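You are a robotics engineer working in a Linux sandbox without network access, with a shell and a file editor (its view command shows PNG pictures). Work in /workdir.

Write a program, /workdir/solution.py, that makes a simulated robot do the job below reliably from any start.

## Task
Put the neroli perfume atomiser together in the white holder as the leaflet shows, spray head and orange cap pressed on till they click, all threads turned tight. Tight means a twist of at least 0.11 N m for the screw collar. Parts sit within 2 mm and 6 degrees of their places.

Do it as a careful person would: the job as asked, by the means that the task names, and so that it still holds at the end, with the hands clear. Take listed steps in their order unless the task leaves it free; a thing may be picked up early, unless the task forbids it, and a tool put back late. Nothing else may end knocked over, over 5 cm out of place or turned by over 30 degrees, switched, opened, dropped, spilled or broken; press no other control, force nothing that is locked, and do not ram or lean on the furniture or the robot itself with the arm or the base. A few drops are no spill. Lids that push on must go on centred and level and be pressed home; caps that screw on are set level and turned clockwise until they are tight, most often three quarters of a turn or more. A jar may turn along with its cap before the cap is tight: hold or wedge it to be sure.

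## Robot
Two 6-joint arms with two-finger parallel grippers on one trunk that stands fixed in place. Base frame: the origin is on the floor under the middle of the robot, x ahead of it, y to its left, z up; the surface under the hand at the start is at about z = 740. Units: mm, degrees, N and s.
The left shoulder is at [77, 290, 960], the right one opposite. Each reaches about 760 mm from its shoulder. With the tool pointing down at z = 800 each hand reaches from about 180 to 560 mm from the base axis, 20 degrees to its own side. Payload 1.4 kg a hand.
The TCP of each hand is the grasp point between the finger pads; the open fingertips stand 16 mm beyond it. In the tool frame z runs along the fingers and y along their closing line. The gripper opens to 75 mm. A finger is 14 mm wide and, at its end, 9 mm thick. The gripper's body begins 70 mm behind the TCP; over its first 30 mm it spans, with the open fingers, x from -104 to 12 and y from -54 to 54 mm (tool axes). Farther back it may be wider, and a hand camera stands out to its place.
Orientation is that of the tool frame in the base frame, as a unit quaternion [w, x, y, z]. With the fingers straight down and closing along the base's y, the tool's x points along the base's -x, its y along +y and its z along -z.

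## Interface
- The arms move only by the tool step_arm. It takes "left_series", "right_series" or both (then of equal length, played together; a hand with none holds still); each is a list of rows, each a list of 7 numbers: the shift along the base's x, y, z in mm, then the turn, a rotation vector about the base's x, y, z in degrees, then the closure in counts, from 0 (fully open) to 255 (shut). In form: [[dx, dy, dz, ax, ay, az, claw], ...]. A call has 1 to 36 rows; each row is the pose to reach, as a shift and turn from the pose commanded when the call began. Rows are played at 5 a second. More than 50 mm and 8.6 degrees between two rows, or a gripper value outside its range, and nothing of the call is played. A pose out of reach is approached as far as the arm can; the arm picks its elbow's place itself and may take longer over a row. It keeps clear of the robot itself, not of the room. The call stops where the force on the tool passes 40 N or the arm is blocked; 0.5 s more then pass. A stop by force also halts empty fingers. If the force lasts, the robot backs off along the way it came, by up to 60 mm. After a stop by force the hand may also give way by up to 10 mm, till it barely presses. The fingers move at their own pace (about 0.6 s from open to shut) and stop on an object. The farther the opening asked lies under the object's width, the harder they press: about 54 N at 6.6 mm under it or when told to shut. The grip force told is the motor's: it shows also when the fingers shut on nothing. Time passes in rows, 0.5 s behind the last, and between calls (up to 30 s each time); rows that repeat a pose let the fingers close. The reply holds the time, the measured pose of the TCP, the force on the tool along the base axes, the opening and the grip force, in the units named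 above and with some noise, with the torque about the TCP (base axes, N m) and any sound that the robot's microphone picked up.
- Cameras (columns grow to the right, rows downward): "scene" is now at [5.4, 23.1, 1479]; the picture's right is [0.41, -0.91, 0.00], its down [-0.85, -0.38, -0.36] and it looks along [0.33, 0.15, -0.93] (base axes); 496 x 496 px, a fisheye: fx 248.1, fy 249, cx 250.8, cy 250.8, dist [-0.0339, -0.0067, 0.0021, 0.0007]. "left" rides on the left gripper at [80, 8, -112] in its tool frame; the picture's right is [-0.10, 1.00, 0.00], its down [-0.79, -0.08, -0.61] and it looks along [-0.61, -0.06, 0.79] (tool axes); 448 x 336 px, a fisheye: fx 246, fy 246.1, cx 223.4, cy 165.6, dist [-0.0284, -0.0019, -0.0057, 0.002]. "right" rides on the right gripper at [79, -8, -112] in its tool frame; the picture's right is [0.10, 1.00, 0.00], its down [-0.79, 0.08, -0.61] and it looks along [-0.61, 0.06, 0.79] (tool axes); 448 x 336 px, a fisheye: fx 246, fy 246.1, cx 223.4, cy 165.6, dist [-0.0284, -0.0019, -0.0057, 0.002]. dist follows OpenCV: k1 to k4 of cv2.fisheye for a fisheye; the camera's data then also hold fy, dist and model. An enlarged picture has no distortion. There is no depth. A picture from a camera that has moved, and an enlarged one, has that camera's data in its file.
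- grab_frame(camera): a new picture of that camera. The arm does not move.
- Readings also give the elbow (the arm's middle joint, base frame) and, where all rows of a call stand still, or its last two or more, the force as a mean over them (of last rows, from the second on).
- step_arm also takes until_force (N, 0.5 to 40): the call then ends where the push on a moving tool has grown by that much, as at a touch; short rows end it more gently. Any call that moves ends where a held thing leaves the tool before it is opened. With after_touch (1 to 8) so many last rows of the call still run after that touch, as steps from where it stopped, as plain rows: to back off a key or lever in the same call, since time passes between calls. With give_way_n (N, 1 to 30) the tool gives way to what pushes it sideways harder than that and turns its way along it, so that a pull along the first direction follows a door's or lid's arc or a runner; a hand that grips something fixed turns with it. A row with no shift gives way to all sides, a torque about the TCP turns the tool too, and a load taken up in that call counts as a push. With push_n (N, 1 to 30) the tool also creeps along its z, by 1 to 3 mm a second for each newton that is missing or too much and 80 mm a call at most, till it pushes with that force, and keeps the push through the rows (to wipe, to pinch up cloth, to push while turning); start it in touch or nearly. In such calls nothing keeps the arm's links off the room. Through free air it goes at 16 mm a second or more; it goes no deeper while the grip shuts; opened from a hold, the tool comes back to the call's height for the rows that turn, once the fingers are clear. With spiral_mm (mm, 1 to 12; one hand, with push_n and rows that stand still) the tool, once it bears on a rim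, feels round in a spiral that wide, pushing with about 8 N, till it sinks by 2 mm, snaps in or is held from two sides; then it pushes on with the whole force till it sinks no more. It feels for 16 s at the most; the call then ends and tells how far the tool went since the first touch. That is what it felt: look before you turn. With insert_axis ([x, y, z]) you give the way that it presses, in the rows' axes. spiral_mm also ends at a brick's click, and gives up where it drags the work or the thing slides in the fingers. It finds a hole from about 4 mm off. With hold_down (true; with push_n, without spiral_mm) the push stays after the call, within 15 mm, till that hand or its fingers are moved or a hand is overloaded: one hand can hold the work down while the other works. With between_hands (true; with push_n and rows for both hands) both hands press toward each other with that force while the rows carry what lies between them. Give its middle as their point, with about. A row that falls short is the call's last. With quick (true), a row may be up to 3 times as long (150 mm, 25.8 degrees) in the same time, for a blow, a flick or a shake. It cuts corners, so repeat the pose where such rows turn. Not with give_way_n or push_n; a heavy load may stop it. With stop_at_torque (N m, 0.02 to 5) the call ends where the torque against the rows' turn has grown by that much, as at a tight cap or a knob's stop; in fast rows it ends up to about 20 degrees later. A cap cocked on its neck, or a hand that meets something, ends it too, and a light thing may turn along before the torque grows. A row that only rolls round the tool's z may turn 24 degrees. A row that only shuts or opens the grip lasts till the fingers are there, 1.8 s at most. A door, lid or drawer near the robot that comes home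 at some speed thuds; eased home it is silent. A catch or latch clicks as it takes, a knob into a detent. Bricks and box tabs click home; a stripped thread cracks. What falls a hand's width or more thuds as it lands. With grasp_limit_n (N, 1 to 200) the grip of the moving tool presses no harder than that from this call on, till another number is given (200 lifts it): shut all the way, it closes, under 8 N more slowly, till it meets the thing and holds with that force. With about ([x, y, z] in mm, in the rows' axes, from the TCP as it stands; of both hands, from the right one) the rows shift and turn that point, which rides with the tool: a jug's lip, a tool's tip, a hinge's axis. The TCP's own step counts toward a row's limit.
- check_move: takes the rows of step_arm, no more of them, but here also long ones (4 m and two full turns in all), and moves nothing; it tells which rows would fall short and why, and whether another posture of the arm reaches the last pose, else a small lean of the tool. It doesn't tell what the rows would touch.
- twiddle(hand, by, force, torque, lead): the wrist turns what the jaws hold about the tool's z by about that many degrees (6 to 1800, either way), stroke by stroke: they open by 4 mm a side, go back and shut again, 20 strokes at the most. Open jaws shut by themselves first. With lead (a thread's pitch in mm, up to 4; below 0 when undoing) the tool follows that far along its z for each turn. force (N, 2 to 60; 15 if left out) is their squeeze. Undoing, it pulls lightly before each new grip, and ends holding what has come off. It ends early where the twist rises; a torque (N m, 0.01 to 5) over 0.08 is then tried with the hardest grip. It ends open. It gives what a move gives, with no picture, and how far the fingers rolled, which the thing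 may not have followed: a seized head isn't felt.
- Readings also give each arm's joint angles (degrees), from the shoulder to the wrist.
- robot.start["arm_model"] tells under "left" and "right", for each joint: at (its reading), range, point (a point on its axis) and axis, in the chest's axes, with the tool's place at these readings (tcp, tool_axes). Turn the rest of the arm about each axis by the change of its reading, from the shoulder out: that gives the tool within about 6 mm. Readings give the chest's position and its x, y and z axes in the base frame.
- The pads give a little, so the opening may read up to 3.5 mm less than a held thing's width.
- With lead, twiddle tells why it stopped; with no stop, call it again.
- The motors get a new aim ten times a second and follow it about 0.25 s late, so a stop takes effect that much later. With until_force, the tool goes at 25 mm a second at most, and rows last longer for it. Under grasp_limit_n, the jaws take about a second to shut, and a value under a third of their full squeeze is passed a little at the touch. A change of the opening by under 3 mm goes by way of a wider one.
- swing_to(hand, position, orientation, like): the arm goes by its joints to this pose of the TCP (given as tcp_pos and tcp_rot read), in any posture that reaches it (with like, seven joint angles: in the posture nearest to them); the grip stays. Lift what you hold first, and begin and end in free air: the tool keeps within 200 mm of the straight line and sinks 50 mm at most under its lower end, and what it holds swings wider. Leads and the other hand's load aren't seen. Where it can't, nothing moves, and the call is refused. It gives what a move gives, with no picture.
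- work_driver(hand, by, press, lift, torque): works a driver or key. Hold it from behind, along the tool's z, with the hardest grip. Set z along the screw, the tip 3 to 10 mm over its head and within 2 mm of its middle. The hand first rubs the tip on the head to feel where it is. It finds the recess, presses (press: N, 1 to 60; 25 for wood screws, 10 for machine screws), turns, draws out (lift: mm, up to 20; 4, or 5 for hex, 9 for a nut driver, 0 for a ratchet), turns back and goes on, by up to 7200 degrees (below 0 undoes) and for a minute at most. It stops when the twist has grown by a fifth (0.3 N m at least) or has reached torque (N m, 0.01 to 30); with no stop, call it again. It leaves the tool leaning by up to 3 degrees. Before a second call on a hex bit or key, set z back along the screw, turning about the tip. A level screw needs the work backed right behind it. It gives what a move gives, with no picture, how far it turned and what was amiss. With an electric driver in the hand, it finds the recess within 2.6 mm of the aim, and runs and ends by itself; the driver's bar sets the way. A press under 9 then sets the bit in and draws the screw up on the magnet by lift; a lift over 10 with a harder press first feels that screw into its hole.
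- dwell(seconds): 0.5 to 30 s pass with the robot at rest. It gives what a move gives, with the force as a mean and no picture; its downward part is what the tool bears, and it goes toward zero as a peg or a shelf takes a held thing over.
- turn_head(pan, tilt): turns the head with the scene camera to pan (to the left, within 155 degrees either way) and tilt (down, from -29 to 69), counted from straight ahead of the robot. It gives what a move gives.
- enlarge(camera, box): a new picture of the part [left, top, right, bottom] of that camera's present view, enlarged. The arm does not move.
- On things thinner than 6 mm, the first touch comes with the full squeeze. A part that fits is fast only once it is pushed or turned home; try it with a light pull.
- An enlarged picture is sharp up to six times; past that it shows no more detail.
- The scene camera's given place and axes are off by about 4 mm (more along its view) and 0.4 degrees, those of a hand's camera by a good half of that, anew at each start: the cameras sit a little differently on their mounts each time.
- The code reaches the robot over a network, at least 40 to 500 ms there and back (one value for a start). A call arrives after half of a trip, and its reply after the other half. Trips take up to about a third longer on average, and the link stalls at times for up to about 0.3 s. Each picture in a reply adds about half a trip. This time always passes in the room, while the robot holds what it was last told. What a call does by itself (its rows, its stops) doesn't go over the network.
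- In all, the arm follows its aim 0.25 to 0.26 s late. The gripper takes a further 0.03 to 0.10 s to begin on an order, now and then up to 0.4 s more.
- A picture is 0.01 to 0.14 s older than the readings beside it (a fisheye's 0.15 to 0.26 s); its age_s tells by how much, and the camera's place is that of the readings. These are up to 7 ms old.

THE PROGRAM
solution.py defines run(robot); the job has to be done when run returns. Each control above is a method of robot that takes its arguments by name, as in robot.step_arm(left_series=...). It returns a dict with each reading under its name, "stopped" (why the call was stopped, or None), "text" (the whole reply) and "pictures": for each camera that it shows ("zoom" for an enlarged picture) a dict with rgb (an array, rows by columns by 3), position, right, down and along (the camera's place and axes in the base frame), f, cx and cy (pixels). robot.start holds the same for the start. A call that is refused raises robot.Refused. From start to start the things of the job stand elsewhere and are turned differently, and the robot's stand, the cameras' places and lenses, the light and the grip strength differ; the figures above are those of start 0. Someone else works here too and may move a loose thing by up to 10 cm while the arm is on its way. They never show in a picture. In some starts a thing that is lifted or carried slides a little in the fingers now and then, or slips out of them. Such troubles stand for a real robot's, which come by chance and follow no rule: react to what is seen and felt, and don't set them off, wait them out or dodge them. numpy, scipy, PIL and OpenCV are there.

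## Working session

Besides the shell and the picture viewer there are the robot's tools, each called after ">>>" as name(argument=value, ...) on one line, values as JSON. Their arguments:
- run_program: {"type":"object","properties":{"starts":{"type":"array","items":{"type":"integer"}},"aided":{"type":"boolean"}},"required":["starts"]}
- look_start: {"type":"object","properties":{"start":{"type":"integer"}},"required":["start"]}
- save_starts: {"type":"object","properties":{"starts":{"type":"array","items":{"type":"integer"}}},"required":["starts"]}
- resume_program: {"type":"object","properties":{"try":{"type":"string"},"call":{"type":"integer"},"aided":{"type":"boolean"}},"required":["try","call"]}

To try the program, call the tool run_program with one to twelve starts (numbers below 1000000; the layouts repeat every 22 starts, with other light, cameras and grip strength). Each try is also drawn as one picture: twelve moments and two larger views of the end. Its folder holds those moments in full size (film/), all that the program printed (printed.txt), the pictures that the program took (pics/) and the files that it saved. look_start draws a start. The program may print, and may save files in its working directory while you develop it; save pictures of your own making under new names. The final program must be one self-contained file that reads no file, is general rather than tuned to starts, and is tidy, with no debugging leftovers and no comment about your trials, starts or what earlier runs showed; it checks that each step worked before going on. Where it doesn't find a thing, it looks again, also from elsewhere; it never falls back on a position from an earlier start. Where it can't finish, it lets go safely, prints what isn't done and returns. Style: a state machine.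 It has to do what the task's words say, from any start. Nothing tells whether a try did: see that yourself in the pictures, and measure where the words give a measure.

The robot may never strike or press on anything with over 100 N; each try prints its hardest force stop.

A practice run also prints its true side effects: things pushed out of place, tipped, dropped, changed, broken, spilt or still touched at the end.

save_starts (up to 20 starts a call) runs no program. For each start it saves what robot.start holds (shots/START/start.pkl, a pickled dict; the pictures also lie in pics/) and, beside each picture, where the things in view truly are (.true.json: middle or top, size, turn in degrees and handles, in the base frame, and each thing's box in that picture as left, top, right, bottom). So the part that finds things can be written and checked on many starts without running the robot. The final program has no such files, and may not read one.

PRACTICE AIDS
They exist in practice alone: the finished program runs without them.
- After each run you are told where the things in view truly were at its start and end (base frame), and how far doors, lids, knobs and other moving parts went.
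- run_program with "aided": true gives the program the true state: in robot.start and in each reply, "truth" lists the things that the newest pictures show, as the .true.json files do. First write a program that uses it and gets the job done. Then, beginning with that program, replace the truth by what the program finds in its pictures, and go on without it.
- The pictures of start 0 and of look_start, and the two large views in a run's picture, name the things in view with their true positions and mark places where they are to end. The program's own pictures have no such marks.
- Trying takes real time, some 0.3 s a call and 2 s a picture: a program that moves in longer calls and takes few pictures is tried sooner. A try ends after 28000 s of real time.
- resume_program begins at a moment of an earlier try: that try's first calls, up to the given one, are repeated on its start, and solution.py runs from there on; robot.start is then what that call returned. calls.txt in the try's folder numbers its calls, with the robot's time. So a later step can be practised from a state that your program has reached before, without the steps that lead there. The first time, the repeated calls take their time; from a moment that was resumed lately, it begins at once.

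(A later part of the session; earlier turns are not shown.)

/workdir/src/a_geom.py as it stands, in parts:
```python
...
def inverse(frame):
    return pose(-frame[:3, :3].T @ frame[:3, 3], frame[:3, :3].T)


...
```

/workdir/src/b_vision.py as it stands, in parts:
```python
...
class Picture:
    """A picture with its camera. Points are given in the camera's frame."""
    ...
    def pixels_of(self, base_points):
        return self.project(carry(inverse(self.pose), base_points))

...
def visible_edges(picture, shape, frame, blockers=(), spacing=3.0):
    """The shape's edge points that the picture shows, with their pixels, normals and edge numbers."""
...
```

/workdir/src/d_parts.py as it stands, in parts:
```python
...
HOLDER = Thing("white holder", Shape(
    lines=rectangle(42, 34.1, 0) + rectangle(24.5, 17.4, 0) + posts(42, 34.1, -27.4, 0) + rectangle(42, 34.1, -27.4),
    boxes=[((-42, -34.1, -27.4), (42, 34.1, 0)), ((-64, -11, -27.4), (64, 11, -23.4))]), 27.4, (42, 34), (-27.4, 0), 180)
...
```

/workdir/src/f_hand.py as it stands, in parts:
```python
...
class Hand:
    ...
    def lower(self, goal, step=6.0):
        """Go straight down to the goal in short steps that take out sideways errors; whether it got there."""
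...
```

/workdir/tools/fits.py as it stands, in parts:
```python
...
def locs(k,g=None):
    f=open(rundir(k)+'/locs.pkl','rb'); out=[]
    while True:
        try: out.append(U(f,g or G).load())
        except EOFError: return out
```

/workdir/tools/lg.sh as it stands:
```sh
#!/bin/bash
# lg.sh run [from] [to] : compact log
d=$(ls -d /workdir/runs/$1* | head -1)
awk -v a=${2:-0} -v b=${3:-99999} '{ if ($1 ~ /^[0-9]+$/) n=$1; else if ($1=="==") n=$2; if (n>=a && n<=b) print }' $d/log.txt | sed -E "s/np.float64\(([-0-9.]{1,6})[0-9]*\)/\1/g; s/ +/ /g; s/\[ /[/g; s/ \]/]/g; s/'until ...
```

```bash
cd /workdir; tools/lg.sh 015_start9 20 70 | cut -c1-230
```

```text
 20 locate white holder at [608. -82.] -> (array([619.2, -93.6]), 45) 0.55 None
 21 r 2x[-16.8 -23.5 1. 0. -0.4 -8.8 0.] -> [203.6 -432.7 1020.9] F[1.1 0.2 0.] T[-0.02, 0.06, -0.04] w74.8 g0.0
== 21 survey flask t=77
 27 locate flask at [694. -160.] -> (array([691.3, -147.9]), 11) 0.21 ([567.0, -279.0, 780.0], -76.0, 0)
 28 locate flask at [638. -216.] -> (array([661.8, -244.6]), 157) 0.18 ([567.0, -279.0, 780.0], -76.0, 0)
 29 locate flask at [578. -274.] -> (array([579.1, -282.9]), 105) 0.77 ([567.0, -279.0, 780.0], -76.0, 0)
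 30 locate pump stand at [814. 128.] -> (array([829.7, 116.4]), 45) 0.51 ([507.0, -187.0, 781.0], -132.0, 0)
 30 locate pump at [829.7 116.4] -> (array([827. , 119.2]), 0) 0.20 ([507.0, -187.0, 797.0], -132.0, 0)
 31 locate pump stand at [456. 254.] -> (array([467.1, 244.3]), 33) 0.33 ([507.0, -187.0, 781.0], -132.0, 0)
 32 locate pump stand at [810. 74.] -> (array([804.7, 87.6]), 41) 0.41 ([507.0, -187.0, 781.0], -132.0, 0)
 33 locate pump stand at [786. 100.] -> (array([802.6, 88.9]), 45) 0.59 ([507.0, -187.0, 781.0], -132.0, 0)
 33 locate pump at [802.6 88.9] -> (array([801.9, 86.]), 0) 0.36 ([507.0, -187.0, 797.0], -132.0, 0)
 34 locate collar at [510. -428.] -> (array([512.2, -430.7]), 0) 0.80 ([500.0, -425.0, 748.0], 45.0, 0)
 35 locate spray head at [558. -174.] -> (array([555.2, -173.8]), 0) 0.17 ([332.0, -253.0, 747.0], -12.0, 0)
 36 locate spray head at [336. -254.] -> (array([340.1, -256.3]), 0) 0.95 ([332.0, -253.0, 747.0], -12.0, 0)
 37 locate orange cap at [428. -242.] -> (array([424.7, -239.8]), 0) 0.91 ([416.0, -237.0, 761.0], 103.0, 0)
== 37 plan flask t=128
plan 151.90 right 29 374.91 315.22
== 37 anchor flask t=129
 38 r 24x[369.4 319.9 -112.5 -18.3 -19.3 -1.8 0.] -> [580.9 -137.3 923.6] F[-2.6 -0.9 -1.1] T[0.05, -0.21, 0.0] w74.8 g0.1 right hand out of reach, approached as far as the arm can: row 23 (row 23: joint 4 at its end (1 is at the 
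 39 r 4x[-2.1 86.3 -25.4 -4.4 2.1 -0.6 0.] -> [580.9 -131.1 889.1] F[0.1 -0.2 -0.9] T[0.13, -0.16, 0.03] w74.8 g0.1 right hand out of reach, approached as far as the arm can: row 1 (row 1: joint 4 at its end (1 is at the shoulder)
 40 r 4x[-2.1 80.1 9.2 -3.8 -0.3 -0.5 0.] -> [570.7 -129.5 891.6] F[1.3 0.2 -3.] T[0.02, -0.06, 0.05] w74.8 g0.1 right hand out of reach, approached as far as the arm can: row 1 (row 1: joint 4 at its end (1 is at the shoulder); s
 41 r 3x[8. 78.4 -5.2 -2.6 -1.6 -0.3 0.] -> [579. -122.5 926.] F[-0.7 -0.2 -0.7] T[0.07, -0.14, -0.04] w74.8 g0.0 right hand out of reach, approached as far as the arm can: row 1 (row 1: the arm can't take that pose from this post
 42 r 4x[-0.2 71.5 -39.7 -4.6 3.5 -0.4 0.] -> [584.9 -117. 924.6] F[-0.3 0.4 0.1] T[0.06, -0.18, 0.04] w74.8 g0.1 right hand out of reach, approached as far as the arm can: row 1 (row 1: the arm can't take that pose from this post
 43 r 3x[-6.9 65.6 -40. -5.4 5.3 -0.6 0.] -> [575.2 -116.2 877.1] F[-3.5 -2.2 -2.3] T[0.09, -0.26, 0.01] w74.8 g0.1 right hand out of reach, approached as far as the arm can: row 1 (row 1: joint 4 at its end (1 is at the shoulder)
 44 r 3x[3.5 65.1 9.3 -2.7 -0.3 -0.6 0.] -> [568.1 -118.2 863.8] F[-2.8 -1. -1.7] T[0.1, -0.19, 0.02] w74.8 g0.1 right hand out of reach, approached as far as the arm can: row 1 (row 1: joint 4 at its end (1 is at the shoulder); s
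mount True [2. -2. -1.4 -0.1 0. 0.2]
 46 fit white holder s=0.55 n=250 d=[5.4 5.9 -8. 0.5 0.3 1.3] sig=[19.6 21.1 16.4 2.3 3. 2.6] f=277 dist=243
== 46 approach flask t=162
 47 r 13x[-39.4 -174. 33.3 -0.1 -3.5 60.6 0.] -> [519.8 -294. 933.8] F[0.8 0.5 0.1] T[0.0, 0.04, 0.04] w74.8 g0.0
 48 r 2x[3. 2.7 -26.4 -0.4 1.2 0.5 0.] -> [522.8 -294.2 912.4] F[-0.9 -0.6 0.7] T[0.0, 0.0, -0.02] w74.8 g0.1
 49 r 2x[-2.4 2.2 -15.1 -0.2 0.2 -0. 0.] -> [520.9 -291.5 897.6] F[-0.3 -0.7 0.4] T[0.01, 0.0, -0.01] w74.8 g0.0
 50 r 1x[2.8 0.3 2.7 -0.2 -0.5 -0.2 0.] -> [522.1 -291.2 898.] F[-0.6 -0.2 -1.2] T[0.01, -0.04, -0.01] w74.8 g0.1
 51 r 1x[0.6 0.1 0.6 0. -0.1 -0.2 0.] -> [523.5 -291.3 899.2] F[-1.6 -0.5 -0.1] T[0.02, -0.01, 0.02] w74.8 g0.1
 52 r 1x[-1.6 0.1 -1.6 -0.1 0.3 0.1 0.] -> [522.6 -290.9 897.6] F[-0.4 0.4 -0.1] T[-0.01, -0.02, -0.01] w74.8 g0.1
 53 fit flask s=0.53 n=315 d=[-0.9 -6.5 1.6 -0.1 0.3 1.8] sig=[9.2 9.4 3.2 1.2 0.9 8.] f=630 dist=293
 54 r 4x[57. 17.2 -41. -0.2 -0.5 2. 0.] -> [579.2 -275. 859.3] F[-2.7 -0.6 0.5] T[0.05, 0.0, 0.03] w74.8 g0.1
 55 r 1x[9.6 -0.3 9.3 -0. -1.8 0. 0.] -> [588.8 -275.9 866.3] F[1.6 -0.8 0.5] T[0.02, 0.03, -0.01] w74.8 g0.0
 56 r 1x[0.2 0.7 0.2 0.1 -0. -0.2 0.] -> [588.7 -275.1 866.2] F[0.2 -0.4 0.7] T[0.0, -0.04, 0.03] w74.8 g0.1
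 57 r 1x[0.6 -0.5 0.6 0.2 -0.1 -0.1 0.] -> [588.7 -275.1 866.1] F[-0.5 0.2 0.9] T[-0.01, 0.0, -0.01] w74.8 g0.1
 58 fit flask s=0.61 n=431 d=[2.1 4. -1.3 -0.5 0. -1.1] sig=[3.9 4. 1.6 0.7 0.5 2.1] f=661 dist=227
 59 r 1x[-7.7 0.9 -2.7 0. -0.1 -1.1 0.] -> [580.4 -274.3 858.7] F[3.7 -0.3 -1.] T[0.0, 0.02, -0.04] w74.8 g0.1
 60 r 1x[-0.5 -1. -0.6 0.2 0.1 -0.1 0.] -> [580.2 -274.4 857.8] F[0.2 0.2 -0.2] T[-0.04, 0.02, 0.02] w74.8 g0.0
 61 r 1x[0.9 -0. 0.8 -0.2 -0.2 0.3 0.] -> [581.6 -273.6 860.4] F[3.4 -0.1 -0.5] T[0.02, 0.06, -0.01] w74.8 g0.0
 62 r 1x[1.9 -1.1 1.9 -0. -0.3 -0.1 0.] -> [582.8 -274.2 863.] F[-0.4 1. 0.1] T[-0.02, -0.02, 0.04] w74.8 g0.0
== 62 grasp flask t=206
 63 r 3x[0. 0. 0. 0. 0. 0. 51.] -> [583.7 -274.4 863.1] F[0.8 0.4 -0.5] T[0.03, 0.0, 0.0] w60.1 g0.1
 64 r 2x[-0.8 -0.3 15.3 -0. 0.4 0.2 51.] {uf: 12} -> [581.2 -274.5 877.4] F[-0.1 -0.8 0.8] T[0.0, 0.01, -0.02] w60.1 g0.1
 65 r 2x[-4.7 -0.4 6.6 -0.2 1.6 -0. 51.] {uf: 12} -> [577.8 -275.2 888.3] F[-0.2 0.1 0.5] T[0.0, 0.06, 0.08] w60.1 g0.1
at grasp [-46.1 0.8 -94.4 0.2 0.1 -0.1]
TROUBLE the fingers met something beside the flask
== 65 regain flask t=212
 66 r 2x[1. -0.3 25. -0.1 -1.5 0. 51.] -> [579.2 -275.4 908.1] F[3.4 -1.1 -0.2] T[0.03, 0.01, -0.04] w60.1 g0.1
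 67 r 3x[0. 0. 0. 0. 0. 0. 0.] -> [578.7 -275.2 908.2] F[1.2 0.1 0.3] T[-0.03, 0.01, 0.01] w75.2 g0.1
 68 r 2x[2.5 0.1 34.9 0.1 -1.5 -0. 0.] -> [581.8 -275.7 941.8] F[-1. -0.3 -0.1] T[-0.01, -0.02, 0.01] w75.2 g0.0
 69 r 3x[-8.3 0.8 -7.3 -0. 2.4 0.1 0.] -> [574.4 -275.7 940.6] F[2.4 0.6 1.3] T[-0.01, 0.06, -0.02] w75.2 g0.1
== 69 survey flask t=221
 70 r 19x[-373.5 -162.1 99.4 7.2 30.9 -57.2 0.] -> [211.3 -438.5 1034.9] F[-0.2 0.5 -1.1] T[0.02, -0.05, 0.04] w75.2 g0.1 right hand out of reach, approached as far as the arm can: row 18 (row 18: joint 4 at its end (1 is at the s
```

```bash
cd /workdir; tools/lg.sh 015_start9 0 21 | cut -c1-230; grep -n "locate\|==\|TROUB\|plan" runs/015_start14/log.txt | tail -40 | cut -c1-200; ls runs/015_start9/pics | head -30
```

```text
== 0 start flask t=0
 1 l 23x[-52.2 424.1 55.5 0.4 0.1 34.3 0.] -> [221.1 409. 1020.3] F[1. 0.6 0.8] T[-0.01, 0.01, 0.0] w74.6 g0.1
 2 r 8x[-88.4 -85.6 23.5 -0.3 0.6 -34.6 0.] -> [221.8 -409.2 1019.5] F[1.6 -0.9 0.3] T[0.02, -0.01, 0.02] w74.8 g0.1
 10 locate white holder at [430. -318.] -> (array([430.9, -318.8]), 45) 0.55 None
 12 locate white holder at [710. -236.] -> (array([719.8, -220.7]), 45) 0.37 None
 14 locate white holder at [140. -450.] -> (array([158.7, -463.9]), 105) 0.21 None
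 16 locate white holder at [140. -540.] -> (array([131.4, -522.4]), 101) 0.20 None
 18 locate white holder at [226. 4.] -> (array([233.4, 16.4]), 45) 0.26 None
 20 locate white holder at [608. -82.] -> (array([619.2, -93.6]), 45) 0.55 None
 21 r 2x[-16.8 -23.5 1. 0. -0.4 -8.8 0.] -> [203.6 -432.7 1020.9] F[1.1 0.2 0.] T[-0.02, 0.06, -0.04] w74.8 g0.0
== 21 survey flask t=77
129:  117 locate orange cap at [ 546.2 -291.3] -> (array([ 546.1, -291.1]), 0) 0.81 ([551.0, -290.0, 761.0], 103.0, 0)
130:== 117 plan pump t=335
131:plan 1.874888024164993 right 22 12.00000231791345 357.06472686198026
132:== 117 approach pump t=336
139:== 123 grasp pump t=349
149:TROUBLE the fingers didn't close on the pump
150:== 131 regain pump t=363
156:== 136 survey pump t=371
159:  140 locate pump stand at [ 525.6 -191.8] -> (array([ 526. , -192.8]), 47) 0.90 ([530.0, -191.0, 781.0], -133.0, 0)
160:  140 locate pump at [ 526.  -192.8] -> (array([ 525.7, -192.2]), 0) 0.88 ([530.0, -191.0, 797.0], -133.0, 0)
161:  141 locate collar at [ 398.9 -414.5] -> (array([ 398.9, -414.5]), 0) 0.84 ([404.0, -412.0, 748.0], 46.0, 0)
162:  142 locate spray head at [ 491.  -319.2] -> (array([ 491. , -319.1]), 0) 0.43 ([496.0, -317.0, 747.0], 75.0, 0)
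163:  143 locate orange cap at [ 546.1 -291.1] -> (array([ 546.2, -291.1]), 0) 0.81 ([551.0, -290.0, 761.0], 103.0, 0)
164:== 143 plan pump t=387
165:plan 2.944596777634355 right 22 47.999993596784996 333.06472686198026
166:== 143 approach pump t=389
173:== 149 grasp pump t=401
184:== 158 carry pump t=413
193:== 166 insert pump t=427
227:== 197 release pump t=466
235:== 203 survey collar t=476
238:  207 locate collar at [ 398.9 -414.5] -> (array([ 398.9, -414.5]), 0) 0.83 ([404.0, -412.0, 748.0], 46.0, 0)
239:  208 locate spray head at [ 491.  -319.1] -> (array([ 491. , -319.1]), 0) 0.51 ([496.0, -317.0, 747.0], 75.0, 0)
240:  209 locate orange cap at [ 546.2 -291.1] -> (array([ 546.2, -291.1]), 0) 0.76 ([551.0, -290.0, 761.0], 103.0, 0)
241:== 209 plan collar t=485
242:plan 1.4010671571009972 right 15 336.0000010091942 357.06472686198026
243:== 209 approach collar t=487
249:== 214 grasp collar t=497
257:== 220 carry collar t=506
264:== 225 insert collar t=520
288:== 244 screw collar t=562
353:== 301 release collar t=752
360:== 306 survey spray head t=760
363:  310 locate spray head at [ 491.  -319.1] -> None 0.00 ([496.0, -317.0, 747.0], 75.0, 0)
364:  311 locate orange cap at [ 546.2 -291.1] -> (array([ 546.1, -291.1]), 0) 0.81 ([551.0, -290.0, 761.0], 103.0, 0)
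365:  316 locate spray head at [ 568. -178.] -> None 0.00 ([496.0, -317.0, 747.0], 75.0, 0)
366:  317 locate spray head at [ 724. -134.] -> (array([ 726., -126.]), 0) 0.14 ([496.0, -317.0, 747.0], 75.0, 0)
367:  318 locate spray head at [ 584. -210.] -> None 0.00 ([496.0, -317.0, 747.0], 75.0, 0)
368:  319 locate spray head at [ 678. -230.] -> (array([ 680.9, -233.9]), 0) 0.20 ([496.0, -317.0, 747.0], 75.0, 0)
369:== 319 search spray head t=791
000_left.json
000_left.png
000_right.json
000_right.png
000_scene.json
000_scene.png
005_zoom.json
005_zoom.png
008_zoom.json
008_zoom.png
010_zoom.json
010_zoom.png
012_zoom.json
012_zoom.png
015_zoom.json
015_zoom.png
017_zoom.json
017_zoom.png
020_zoom.json
020_zoom.png
022_zoom.json
022_zoom.png
025_zoom.json
025_zoom.png
028_zoom.json
028_zoom.png
029_zoom.json
029_zoom.png
030_zoom.json
030_zoom.png
```

View /workdir/runs/015_start9/film.png

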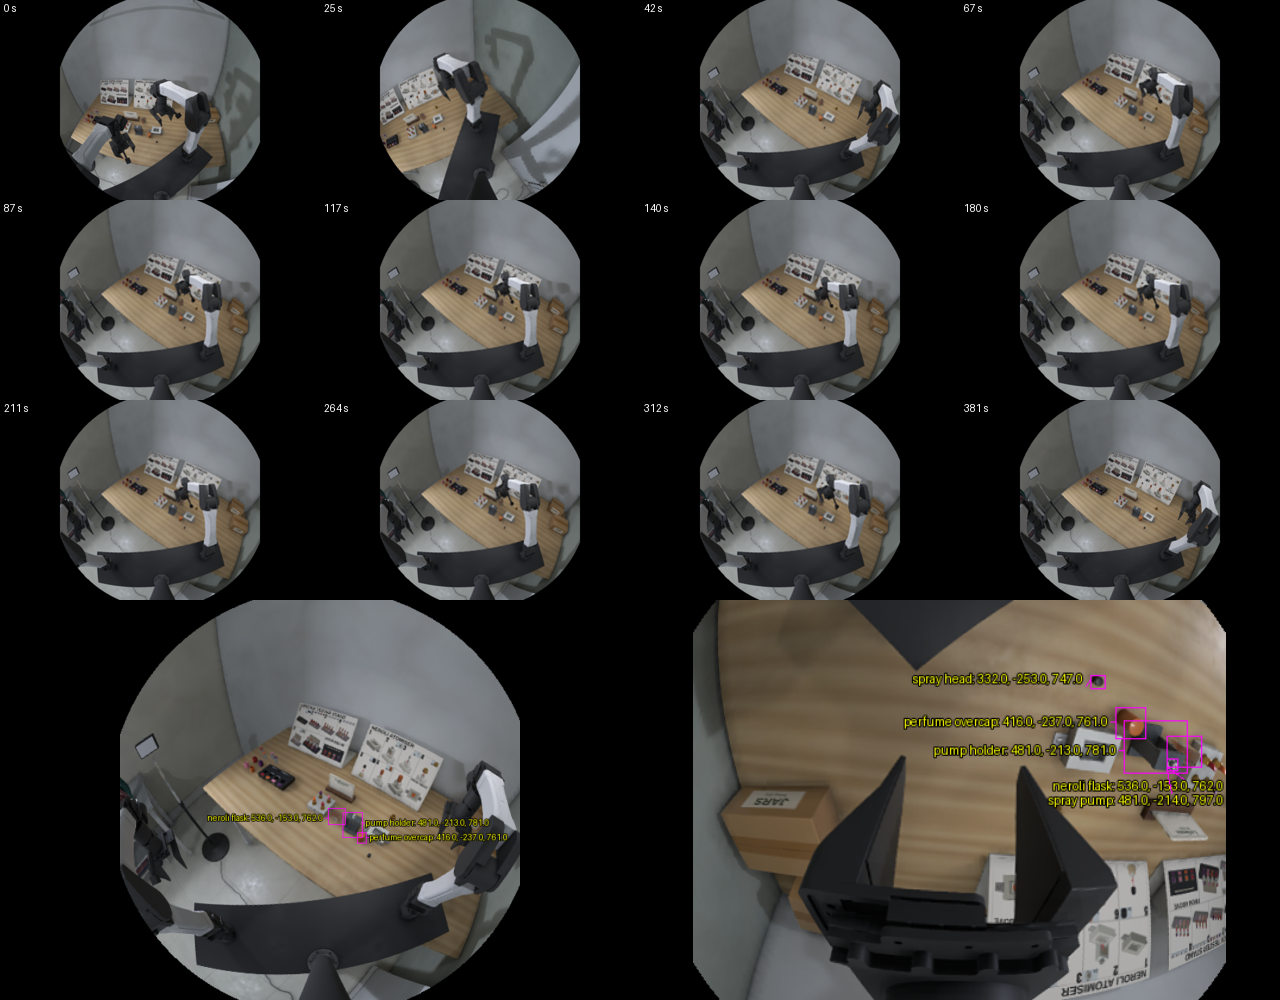

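```bash
cd /workdir; cat tools/fits.py; cat > /tmp/a.py <<'EOF'
from fits import *
L=locs('015_start9')
ims=[]
for l in L[:6]:
    if l['n'] in (10,20):
        P=Picture(l['pic'])
        im=P.rgb.astype(np.uint8).copy()
        ims.append(im.copy())
        for u,v in visible_edges(P,HOLDER.shape,inverse(P.pose)@l['place'],spacing=4)[1]: cv2.circle(im,(int(u),int(v)),1,(0,255,0),-1)
        ims.append(im)
cv2.imwrite('/tmp/a.png',np.vstack([np.hstack(ims[:2]),np.hstack(ims[2:])])[:,:,::-1])
EOF
tools/py /tmp/a.py; grep -h "locate white" runs/01[45]*/log.txt | awk '{print $2,$(NF-1), $0}' | cut -c1-130 | sort -k2 -n | tail -32
```

```text
from cal import *
import pickle
class U(pickle.Unpickler):
    def __init__(s,f,g): super().__init__(f); s.g=g
    def persistent_load(s,p): return eval(p,s.g)
def fits(k,g=None):
    f=open(rundir(k)+'/fits.pkl','rb'); out=[]
    while True:
        try: out.append(U(f,g or G).load())
        except EOFError: return out
def locs(k,g=None):
    f=open(rundir(k)+'/locs.pkl','rb'); out=[]
    while True:
        try: out.append(U(f,g or G).load())
        except EOFError: return out
locate 0.15   10 locate white holder at [ 140. -502.] -> (array([ 122.1, -494. ]), 100) 0.15 None
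locate 0.16   16 locate white holder at [ 140. -506.] -> (array([ 151.8, -501.2]), 15) 0.16 None
locate 0.18   10 locate white holder at [ 140. -508.] -> (array([ 119.9, -493.8]), 5) 0.18 None
locate 0.18   10 locate white holder at [ 140. -508.] -> (array([ 120.1, -495.1]), 5) 0.18 None
locate 0.20   16 locate white holder at [ 140. -540.] -> (array([ 131.4, -522.4]), 101) 0.20 None
locate 0.21   14 locate white holder at [ 140. -450.] -> (array([ 158.7, -463.9]), 105) 0.21 None
locate 0.26   18 locate white holder at [226.   4.] -> (array([233.4,  16.4]), 45) 0.26 None
locate 0.33   10 locate white holder at [ 360. -662.] -> (array([ 368. , -680.2]), 31) 0.33 None
locate 0.34   18 locate white holder at [ 466. -556.] -> (array([ 478.5, -550.1]), 49) 0.34 None
locate 0.34   20 locate white holder at [ 828. -202.] -> (array([ 847.6, -209.1]), 135) 0.34 None
locate 0.37   12 locate white holder at [ 710. -236.] -> (array([ 719.8, -220.7]), 45) 0.37 None
locate 0.38   12 locate white holder at [ 658. -182.] -> (array([ 653.7, -180.8]), 45) 0.38 None
locate 0.53   14 locate white holder at [564. -58.] -> (array([559.5, -67.3]), 135) 0.53 None
locate 0.55   10 locate white holder at [ 430. -318.] -> (array([ 430.9, -318.8]), 45) 0.55 None
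locate 0.55   20 locate white holder at [608. -82.] -> (array([619.2, -93.6]), 45) 0.55 None
locate 0.64   10 locate white holder at [ 372. -272.] -> (array([ 375.3, -271.7]), 45) 0.64 None
locate 0.73   10 locate white holder at [ 418. -320.] -> (array([ 415.1, -322.2]), 45) 0.73 None
locate 0.78   12 locate white holder at [ 410. -306.] -> (array([ 417.8, -311.8]), 45) 0.78 None
locate 0.78   12 locate white holder at [ 412. -306.] -> (array([ 417.8, -311.8]), 45) 0.78 None
locate 0.80   10 locate white holder at [ 464. -352.] -> (array([ 469. , -353.1]), 45) 0.80 None
locate 0.82   10 locate white holder at [ 450. -282.] -> (array([ 451.2, -281.3]), 45) 0.82 None
locate 0.83   10 locate white holder at [466.  30.] -> (array([468.8,  29.3]), 90) 0.83 None
locate 0.83   11 locate white holder at [ 416. -316.] -> (array([ 419.1, -315.5]), 45) 0.83 None
locate 0.83   11 locate white holder at [ 418. -316.] -> (array([ 419. , -315.9]), 45) 0.83 None
locate 0.84   12 locate white holder at [466.  30.] -> (array([468.9,  29.3]), 90) 0.84 None
locate 0.85   10 locate white holder at [ 490. -318.] -> (array([ 493.3, -317.9]), 45) 0.85 None
locate 0.86   10 locate white holder at [ 524. -124.] -> (array([ 524.6, -124.7]), 90) 0.86 None
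locate 0.87   10 locate white holder at [460.  28.] -> (array([465.8,  29.3]), 90) 0.87 None
locate 0.89   10 locate white holder at [456.  32.] -> (array([461.2,  35.8]), 90) 0.89 None
locate 0.90   10 locate white holder at [456.  32.] -> (array([461.1,  35.8]), 90) 0.90 None
locate 0.90   10 locate white holder at [466.  22.] -> (array([469.3,  22.6]), 90) 0.90 None
locate 0.90   12 locate white holder at [460. -28.] -> (array([465.2, -27.6]), 90) 0.90 None
```

View /tmp/a.png

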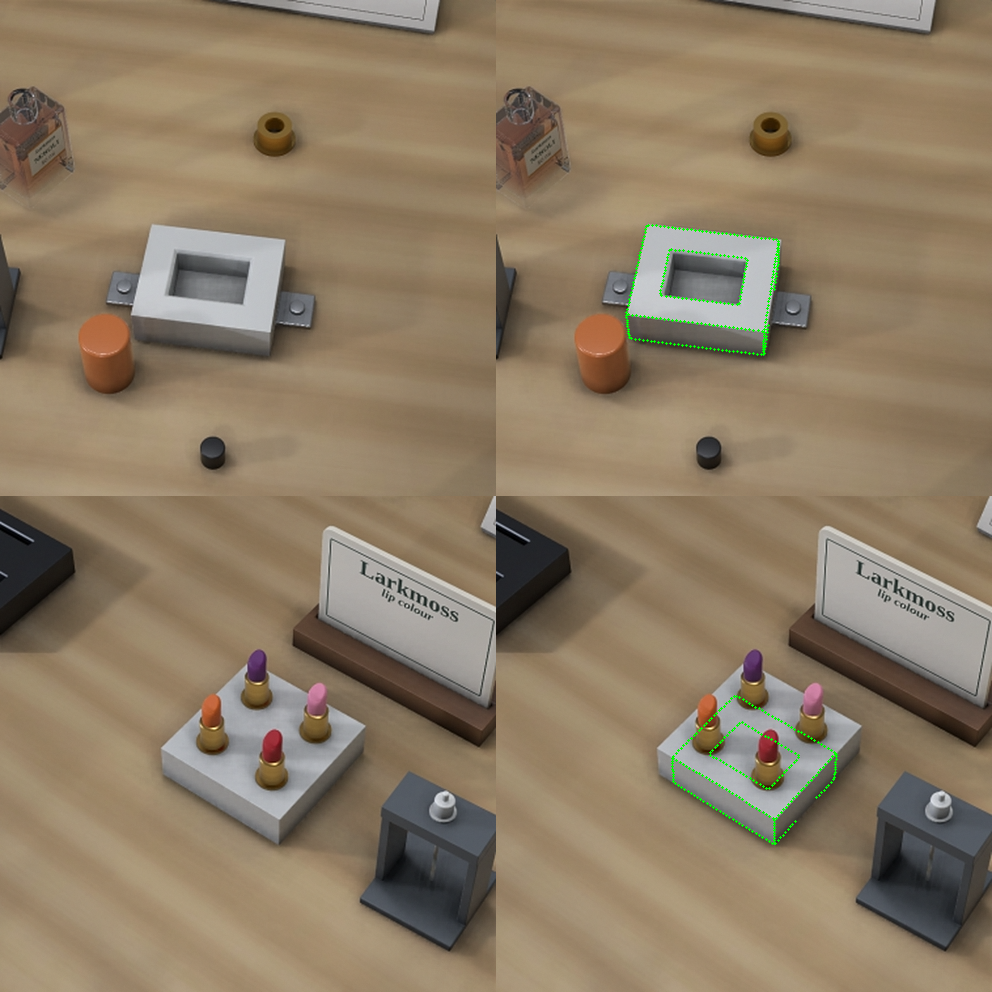

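```bash
cd /workdir; tools/lg.sh 015_start2 50 97 | cut -c1-210
```

```text
 51 locate flask at [512.3 -251.2] -> (array([508.9, -251.4]), 169) 0.73 ([505.0, -251.0, 780.0], 170.0, 0)
 52 locate pump stand at [609.5 -109.9] -> (array([609.6, -109.8]), 104) 0.80 ([604.0, -110.0, 781.0], -77.0, 0)
 52 locate pump at [609.6 -109.8] -> (array([609.4, -109.9]), 0) 0.84 ([604.0, -110.0, 797.0], -77.0, 0)
 53 locate collar at [698. -44.2] -> (array([698. , -44.2]), 0) 0.81 ([691.0, -45.0, 748.0], -154.0, 0)
 54 locate spray head at [432.6 -112.] -> (array([432.5, -112.2]), 0) 0.94 ([429.0, -113.0, 747.0], 67.0, 0)
 55 locate orange cap at [396.2 -192.7] -> (array([395.9, -192.9]), 0) 0.83 ([393.0, -193.0, 761.0], -158.0, 0)
== 55 plan flask t=166
plan 8.89 right 40 439.37 359.71
== 55 approach flask t=167
 56 r 3x[0. 0. 0. 0. 0. 0. 0.] -> [188.6 -444.8 1020.] F[0.9 0.8 -0.1] T[0.01, 0.0, 0.02] w74.5 g0.0
 57 r 24x[283.6 90.1 -118.8 5.7 -43.8 112.4 0.] -> [470.9 -356.9 902.2] F[0. 0. 0.6] T[-0.02, 0.04, -0.04] w74.5 g0.1
 58 r 3x[21.6 25.1 -12.4 3.1 -0.9 10.2 0.] -> [492.1 -331.7 889.6] F[-0.5 -0.1 -0.2] T[-0.01, 0.02, 0.0] w74.5 g0.1
 59 fit flask s=0.83 n=325 d=[1.2 0.3 -0.4 0. 0. 0.6] sig=[8.4 8.5 2.2 0.5 0.5 8.] f=623 dist=281
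 60 r 4x[12.1 82.9 -43.2 0. 0.4 0.6 0.] -> [506.4 -248.9 849.1] F[-0.4 -0.1 0.8] T[0.01, 0.01, 0.07] w74.5 g0.1
 61 fit flask s=0.82 n=452 d=[-0.8 -0.7 -0.1 0.1 0. 0.3] sig=[3. 3.1 1.3 0.4 0.4 2.1] f=589 dist=192
== 61 grasp flask t=191
 62 r 3x[0. 0. 0. 0. 0. 0. 51.] -> [505.4 -249.2 846.9] F[-0.7 0.3 -0.6] T[-0.01, -0.01, -0.03] w60.4 g0.1
 63 r 2x[0.4 1.2 -9.1 -0.2 0. 0.3 51.] {uf: 12} -> [506.5 -247.2 837.7] F[-0.9 0.2 -0.3] T[0.01, -0.02, 0.02] w60.4 g0.1
 64 r 2x[0. -0.6 -9.1 0.1 -0. -0.1 51.] {uf: 12} -> [507.8 -247.5 830.8] F[0.4 0. 0.4] T[-0.01, 0.0, 0.04] w60.4 g0.1
 65 r 2x[-0. -0.1 -6.9 0.1 -0. -0. 51.] {uf: 12} -> [507.5 -247.2 824.6] F[0.3 -0.4 -0.4] T[0.01, 0.02, 0.01] w60.4 g0.0
 66 r 2x[-0. -0.4 -6.1 0. 0. -0.1 51.] {uf: 12} -> [506.9 -247.9 817.9] F[-0.7 -0.6 -0.5] T[0.01, 0.0, -0.04] w60.4 g0.1
 67 r 2x[-0.1 0.1 -6.6 0. 0. -0. 51.] {uf: 12} -> [507.1 -247.8 810.7] F[-0.1 -0.4 0.3] T[0.02, 0.03, -0.01] w60.4 g0.1
 68 r 2x[-0.1 0.2 -7.2 0. 0. 0. 51.] {uf: 12} -> [507.5 -247.8 804.6] F[0.5 0.6 0.] T[-0.02, 0.01, -0.01] w60.4 g0.0
 69 r 2x[-0.1 0.1 -6.1 0. 0. 0. 51.] {uf: 12} -> [506.4 -247.3 797.4] F[-0.1 -0.3 1.1] T[0.02, 0.02, 0.03] w60.4 g0.0
 70 r 2x[-0. -0.2 -7.2 -0. -0. -0. 51.] {uf: 12} -> [506. -247.9 790.5] F[-0.1 0.3 0.4] T[-0.01, 0.0, 0.01] w60.4 g0.0
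at grasp [0.7 0.9 -0.3 -0.2 0.1 0.1]
 71 r 3x[0. 0. 0. 0. 0. 0. 255.] {'grasp_limit_n': 35} -> [504.9 -247.1 788.7] F[0.8 0.4 0.] T[0.0, 0.02, -0.01] w43.9 g30.2
 72 fit flask s=0.83 n=426 d=[-0.2 1.3 1.3 1.1 0.1 0.7] sig=[1.3 4.3 2.8 4. 1.2 1.2] f=532 dist=153
== 72 carry flask t=220
 73 r 3x[1.7 -0.1 17.6 -0.1 -0.3 -0. 255.] -> [502.3 -247. 796.2] F[1.1 -0.2 -2.1] T[0.01, 0.0, 0.01] w43.9 g30.1
 74 r 3x[-1.9 -0.1 24.9 0. 0.5 -0. 255.] -> [500.8 -247.9 822.7] F[-0.1 -0.6 0.7] T[0.02, 0.0, 0.01] w43.1 g31.4
 75 r 18x[17.7 130.4 1.8 2.9 1.2 -80.2 255.] -> [507.8 -171.3 821.3] F[-2. -8.8 2.] T[-0.35, 0.13, 0.22] w43.0 g30.5
 76 r 5x[3.2 25.8 1.6 4.5 -1.3 1.3 255.] -> [508.3 -168.7 821.1] F[-3.9 -12.9 5.1] T[-0.53, 0.29, 0.32] w43.1 g30.7
TROUBLE row 1 steps farther than a row can; nothing moved
== 77 regain flask t=238
 78 r 3x[0. 0. 0. 0. 0. 0. 54.1] -> [522.9 -95. 835.4] F[-1.3 -0.9 0.] T[-0.06, 0.03, 0.04] w59.2 g0.1
 79 r 2x[-0.1 25.1 22.9 3.8 -1.2 1.8 54.1] -> [523.7 -68.9 848.9] F[0.3 0.1 -0.5] T[-0.03, -0.03, 0.02] w59.2 g0.1
 80 r 7x[2.5 -18.7 21.4 -2.9 0.3 -1.3 54.1] -> [527.6 -82.9 873.3] F[0.4 0.1 0.2] T[0.0, -0.01, 0.04] w59.2 g0.1
 81 r 5x[-1.6 -8.1 22. -1.4 0.6 -0.4 54.1] -> [525.5 -91.2 896.8] F[-1.1 -0.6 -0.4] T[0.0, -0.04, 0.03] w59.2 g0.0
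== 81 survey flask t=247
 82 r 24x[-316. -363.6 120. 10.4 40.5 -42.7 54.1] -> [211.6 -455.6 1018.8] F[0.4 -0.2 0.7] T[0.0, -0.01, -0.03] w59.2 g0.1
 83 r 1x[-19.9 7.9 0.1 1.9 1.3 -1.6 54.1] -> [191.7 -449.3 1019.9] F[-0.2 0.2 0.6] T[-0.01, 0.01, 0.02] w59.2 g0.0
 85 locate flask at [508.2 -251.2] -> (array([489.4, -226.3]), 2) 0.29 ([503.0, -234.0, 755.0], 92.0, 90)
 86 locate pump stand at [609.4 -109.9] -> (array([609.6, -109.8]), 104) 0.80 ([604.0, -110.0, 781.0], -77.0, 0)
 86 locate pump at [609.6 -109.8] -> (array([609.4, -109.9]), 0) 0.84 ([604.0, -110.0, 797.0], -77.0, 0)
 87 locate collar at [698. -44.2] -> (array([698. , -44.1]), 0) 0.82 ([691.0, -45.0, 748.0], -154.0, 0)
 88 locate spray head at [432.5 -112.2] -> (array([432.5, -112.2]), 0) 0.94 ([429.0, -113.0, 747.0], 67.0, 0)
 89 locate orange cap at [395.9 -192.9] -> (array([395.8, -192.9]), 0) 0.84 ([393.0, -193.0, 761.0], -158.0, 0)
 94 locate flask at [602. 172.] -> (array([579.6, 190.8]), 23) 0.26 ([503.0, -234.0, 755.0], 92.0, 90)
 95 locate flask at [482. -222.] -> (array([490.3, -227.5]), 15) 0.29 ([503.0, -234.0, 755.0], 92.0, 90)
 96 locate flask at [656. -572.] -> (array([644.9, -566.2]), 140) 0.34 ([503.0, -234.0, 755.0], 92.0, 90)
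 97 locate flask at [384. -186.] -> (array([376.2, -189.6]), 173) 0.10 ([503.0, -234.0, 755.0], 92.0, 90)
== 97 search flask t=297
HOPELESS the flask isn't seen
```

```bash
cd /workdir; tools/lg.sh 015_start14 20 42 | cut -c1-200; tools/lg.sh 015_start14 117 132 | cut -c1-200
```

```text
 20 locate spray head at [494. -320.] -> (array([491.3, -319.]), 0) 0.99 ([496.0, -317.0, 747.0], 75.0, 0)
 21 locate orange cap at [548. -292.] -> (array([546.1, -291.3]), 0) 0.83 ([551.0, -290.0, 761.0], 103.0, 0)
== 21 plan flask t=74
plan 4.32 right 15 311.90 315.06
== 21 anchor flask t=75
 22 r 19x[293.9 218.3 -132.8 -12.5 -8.5 21.2 0.] -> [432.1 -262.2 887.4] F[-2.1 -0.4 -0.5] T[-0.02, 0.05, 0.0] w74.9 g0.0
mount True [-0.4 -0.1 -0.7 -0. -0. 0.1]
 24 fit white holder s=0.89 n=323 d=[9.9 -2. 0.6 0.1 -1.5 -0.3] sig=[19.5 18.6 11.4 2.6 2.7 2.7] f=402 dist=247
== 24 approach flask t=94
 25 r 6x[21.9 127.3 0.8 1.3 -0.4 -3.6 0.] -> [455.2 -135.8 888.6] F[-0.9 -0.8 0.6] T[0.01, 0.0, 0.01] w74.9 g0.1
 26 fit flask s=0.77 n=351 d=[1.2 1.1 -0.7 0. -0.5 0.9] sig=[8.3 8.5 2. 0.7 0.9 8.] f=643 dist=270
 27 r 2x[16.3 -21. -42.8 0.2 -0.2 0.6 0.] -> [472.1 -155.1 847.7] F[0.1 0.3 0.3] T[0.01, -0.01, -0.02] w74.9 g0.0
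 28 fit flask s=0.77 n=477 d=[-0.2 -1.3 0.2 0.1 -0.1 -0.1] sig=[2.8 3.1 1.3 0.4 0.4 2.1] f=722 dist=222
== 28 grasp flask t=108
 29 r 3x[0. 0. 0. 0. 0. 0. 51.] -> [471. -155.5 846.1] F[-0.6 0.4 -0.1] T[0.01, 0.02, -0.01] w60.1 g0.0
 30 r 2x[0. -1.2 -8.5 0.1 0.2 0.3 51.] {uf: 12} -> [472.3 -155.4 839.6] F[-0.1 -0.3 -0.2] T[0.03, 0.0, 0.01] w60.1 g0.1
 31 r 2x[-0. -0.1 -6.5 -0. 0. -0. 51.] {uf: 12} -> [472.3 -156.4 833.8] F[0.5 -0.6 0.5] T[0.03, 0.02, 0.01] w60.1 g0.0
 32 r 2x[-0.1 0.1 -5.8 -0. 0. 0. 51.] {uf: 12} -> [472.1 -156.2 827.5] F[0.4 -0.6 0.5] T[-0.04, -0.03, 0.0] w60.1 g0.1
 33 r 2x[-0. -0. -6.3 -0. 0. -0. 51.] {uf: 12} -> [472.5 -156. 820.8] F[-0.3 -0.5 0.2] T[0.0, 0.04, -0.01] w60.1 g0.1
 34 r 2x[-0. -0. -6.7 -0. 0. -0. 51.] {uf: 12} -> [472.3 -156.4 814.2] F[-0.1 0.5 1.1] T[0.0, -0.01, -0.02] w60.1 g0.1
 35 r 2x[-0.2 0.4 -6.6 -0. 0. 0.1 51.] {uf: 12} -> [472.2 -155.9 807.8] F[-0.8 0.1 1.1] T[0.0, 0.02, 0.05] w60.1 g0.0
 36 r 2x[0. -0.2 -6.4 -0. 0. -0. 51.] {uf: 12} -> [471.6 -156.1 801.] F[-1.9 0. 1.5] T[-0.03, 0.01, -0.01] w60.1 g0.1
 37 r 2x[-0. -0.1 -6.8 -0. 0. -0. 51.] {uf: 12} -> [472.2 -156.1 796.4] F[-0.6 0.4 2.9] T[-0.02, -0.19, -0.03] w59.9 g0.0
 38 r 2x[-0. -0.1 -4.6 -0. 0. -0. 51.] {uf: 12} -> [473.4 -155.9 795.7] F[-1.9 -1.6 3.2] T[-0.05, -0.16, 0.05] w59.9 g0.1
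 39 r 2x[-3.3 -1.2 -4.4 -0.3 0.8 0. 51.] {uf: 12} -> [474.4 -155.4 795.3] F[-1. 1. 5.7] T[-0.09, -0.36, 0.02] w59.9 g0.0
at grasp [-2.5 1.4 -4.4 -0.3 -0.4 0.2]
TROUBLE the fingers met something beside the flask
== 39 regain flask t=126
 40 r 2x[5.3 1.3 9.2 0.2 -1.4 -0.1 51.] -> [474.1 -156.2 796.4] F[-0.6 -0.1 -1.4] T[0.0, -0.01, -0.02] w60.1 g0.0
 41 r 3x[0. 0. 0. 0. 0. 0. 0.] -> [475. -155.7 795.7] F[-1.1 0.7 0.9] T[0.02, -0.15, -0.02] w74.9 g0.0
 42 r 2x[3.5 0.7 17. 0.3 -0.8 0. 0.] -> [473.7 -156.8 803.5] F[0.3 -1.2 -0.3] T[-0.03, -0.03, -0.02] w75.0 g0.1
 117 locate orange cap at [546.2 -291.3] -> (array([546.1, -291.1]), 0) 0.81 ([551.0, -290.0, 761.0], 103.0, 0)
== 117 plan pump t=335
plan 1.87 right 22 12.00 357.06
== 117 approach pump t=336
 118 r 3x[0. 0. 0. 0. 0. 0. 0.] -> [143.8 -481.6 1019.7] F[-0.9 0.4 -0.1] T[-0.03, 0.03, -0.02] w74.9 g0.1
 119 r 24x[366.5 277.2 -127.9 -10.9 -20.5 76.2 0.] -> [508.9 -207.1 894.2] F[-0.8 -0.4 0.1] T[0.03, 0.02, 0.02] w74.9 g0.0
 120 r 1x[1.5 12.4 -3.6 0.1 -0.4 1.4 0.] -> [511.7 -194.3 892.3] F[-1.7 -0.7 0.5] T[0.02, 0.01, -0.01] w74.9 g0.1
 121 fit pump s=0.86 n=131 d=[0.5 1.4 0. -0. -0. -0.] sig=[8.2 8.2 1.4 0.4 0.4 8.] f=603 dist=197
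 122 r 2x[19.2 5.6 -19.6 0. -0.1 -0.1 0.] -> [529.6 -189.3 871.1] F[-2.3 -1. -0.4] T[-0.01, 0.02, -0.01] w74.9 g0.0
 123 fit pump s=0.68 n=172 d=[0.4 -0.1 0.2 0. -0. 0.] sig=[2.6 2.6 1.2 0.3 0.4 2.] f=789 dist=169
== 123 grasp pump t=349
 124 r 3x[0. 0. 0. 0. 0. 0. 159.8] -> [530.4 -188.4 870.8] F[-0.4 -0.3 -0.1] T[-0.01, -0.01, 0.01] w27.3 g0.0
 125 r 2x[-2.1 -1.1 -8. -0.2 0.5 -0.1 159.8] {uf: 12} -> [529.5 -190.1 864.4] F[0.1 -0.7 0.5] T[-0.01, 0.0, -0.02] w27.3 g0.0
 126 r 2x[-0.1 0.3 -6.3 0. -0. 0. 159.8] {uf: 12} -> [528.7 -189.2 858.9] F[0.3 0.1 -0.5] T[0.01, 0.01, 0.03] w27.3 g0.0
 127 r 2x[-0. -0.1 -5.5 -0. -0. 0. 159.8] {uf: 12} -> [529.3 -189. 853.2] F[0.1 0.1 0.4] T[0.02, 0.0, -0.02] w27.3 g0.1
 128 r 2x[-0. -0.1 -5.7 -0. -0. 0. 159.8] {uf: 12} -> [529.7 -188.8 846.5] F[-0.4 -0.8 0.3] T[-0.01, 0.02, 0.01] w27.3 g0.1
 129 r 1x[0.5 0.2 0.5 0.1 -0.3 -0. 159.8] {uf: 12} -> [529.6 -188.6 846.7] F[-1.4 -0.4 -0.7] T[-0.03, -0.02, 0.0] w27.3 g0.1
 130 r 1x[-4.4 -1.2 -5.1 -0.3 1.1 -0. 159.8] {uf: 12} -> [526.6 -188.8 841.4] F[-1.7 -1.7 -0.2] T[0.04, -0.01, -0.02] w27.3 g0.0
at grasp [3. 1.1 3.1 0.1 0.5 -0.1]
 131 r 3x[0. 0. 0. 0. 0. 0. 255.] {'grasp_limit_n': 30} -> [526.4 -189.3 841.5] F[-0.6 0.1 0.4] T[-0.02, -0.01, 0.01] w14.1 g29.6
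TROUBLE the fingers didn't close on the pump
== 131 regain pump t=363
 132 r 2x[2.6 1.4 2.1 0.1 -0.7 -0. 255.] -> [527.2 -188.7 842.4] F[0.3 0.2 0.5] T[-0.01, 0.0, -0.02] w14.1 g28.9
```

```bash
cd /workdir
cat > /tmp/a.py <<'EOF'
from fits import *
ims=[]
for k,ns in (('015_start7',None),('015_start10',None),('015_start2',(95,)),('015_start9',None),('014_start4',None)):
    L=locs(k)
    best=None
    for l in L:
        t=l['truth']
        if t and t['tilt']>20 and np.linalg.norm(np.array(t['centre'][:2])-l['middle'][:2])<40: best=l
    if best is None: print(k,'none'); continue
    l=best; print(k,l['n'],l['truth'],l['worth'])
    P=Picture(l['pic']); u,v=P.pixels_of(np.array(l['truth']['centre'])).astype(int)
    im=np.pad(P.rgb.astype(np.uint8),((130,130),(130,130),(0,0)))[v:v+260,u:u+260]
    ims.append(cv2.resize(im,None,fx=1.6,fy=1.6,interpolation=cv2.INTER_CUBIC))
while len(ims)%3: ims.append(ims[0]*0)
cv2.imwrite('/tmp/a.png',np.vstack([np.hstack(ims[i:i+3]) for i in range(0,len(ims),3)])[:,:,::-1])
EOF
tools/py /tmp/a.py; grep -h "fit " runs/01[45]*/log.txt | awk '/sig=\[(1\.[0-9]|2\.[0-9]) .* 1\.2\]/' | tr -d '[]' | awk '{for(i=1;i<=NF;i++) if($i~/^d=/) k=i; sub(/d=/,"",$k); if($k=="") k++; m=0; for(j=0;j<6;j++){v=$(k+j); if(v<0)v=-v; if(v>m)m=v}; if(m>3) print}' | cut -c1-150 | head -30
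```

```text
015_start7 322 {'name': 'perfume overcap', 'centre': [296.0, -381.0, 755.0], 'size': [30.0, 30.0, 43.0], 'yaw': 54.0, 'tilt': 90, 'foot_top_z': [734.0, 776.0]} 0.21254950761795044
015_start10 327 {'name': 'perfume overcap', 'centre': [374.0, -558.0, 755.0], 'size': [30.0, 30.0, 43.0], 'yaw': 82.0, 'tilt': 90, 'foot_top_z': [739.0, 772.0]} 0.1999186543666798
015_start2 95 {'name': 'neroli flask', 'centre': [503.0, -234.0, 755.0], 'size': [44.0, 30.0, 81.0], 'yaw': 92.0, 'tilt': 90, 'foot_top_z': [740.0, 770.0]} 0.29024059854390966
015_start9 281 {'name': 'neroli flask', 'centre': [536.0, -153.0, 762.0], 'size': [44.0, 30.0, 81.0], 'yaw': 43.0, 'tilt': 90, 'foot_top_z': [740.0, 784.0]} 0.2786404970920447
014_start4 84 {'name': 'neroli flask', 'centre': [416.0, 4.0, 762.0], 'size': [44.0, 30.0, 81.0], 'yaw': -94.0, 'tilt': 90, 'foot_top_z': [740.0, 784.0]} 0.37069599668296027
49 fit flask s=0.84 n=447  0.2 0.9 -3.9 0.6 -0.2 0.2 sig=1.3 4.2 3. 4. 1.2 1.2 f=585 dist=173
96 fit pump s=0.66 n=74  0.3 -0. -0.3 0. 3.9 -0. sig=2.9 0.9 2.9 1.2 4. 1.2 f=755 dist=152
46 fit flask s=0.84 n=443  0.2 -0.1 -3.9 -0.4 -0.1 0.2 sig=1.3 4.2 3. 4. 1.2 1.2 f=573 dist=170
252 fit flask s=0.50 n=459 -2.5 -0.1 1.4 4.3 1.2 0.2 sig=1.3 4.3 2.9 4. 1.2 1.2 f=583 dist=170
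```

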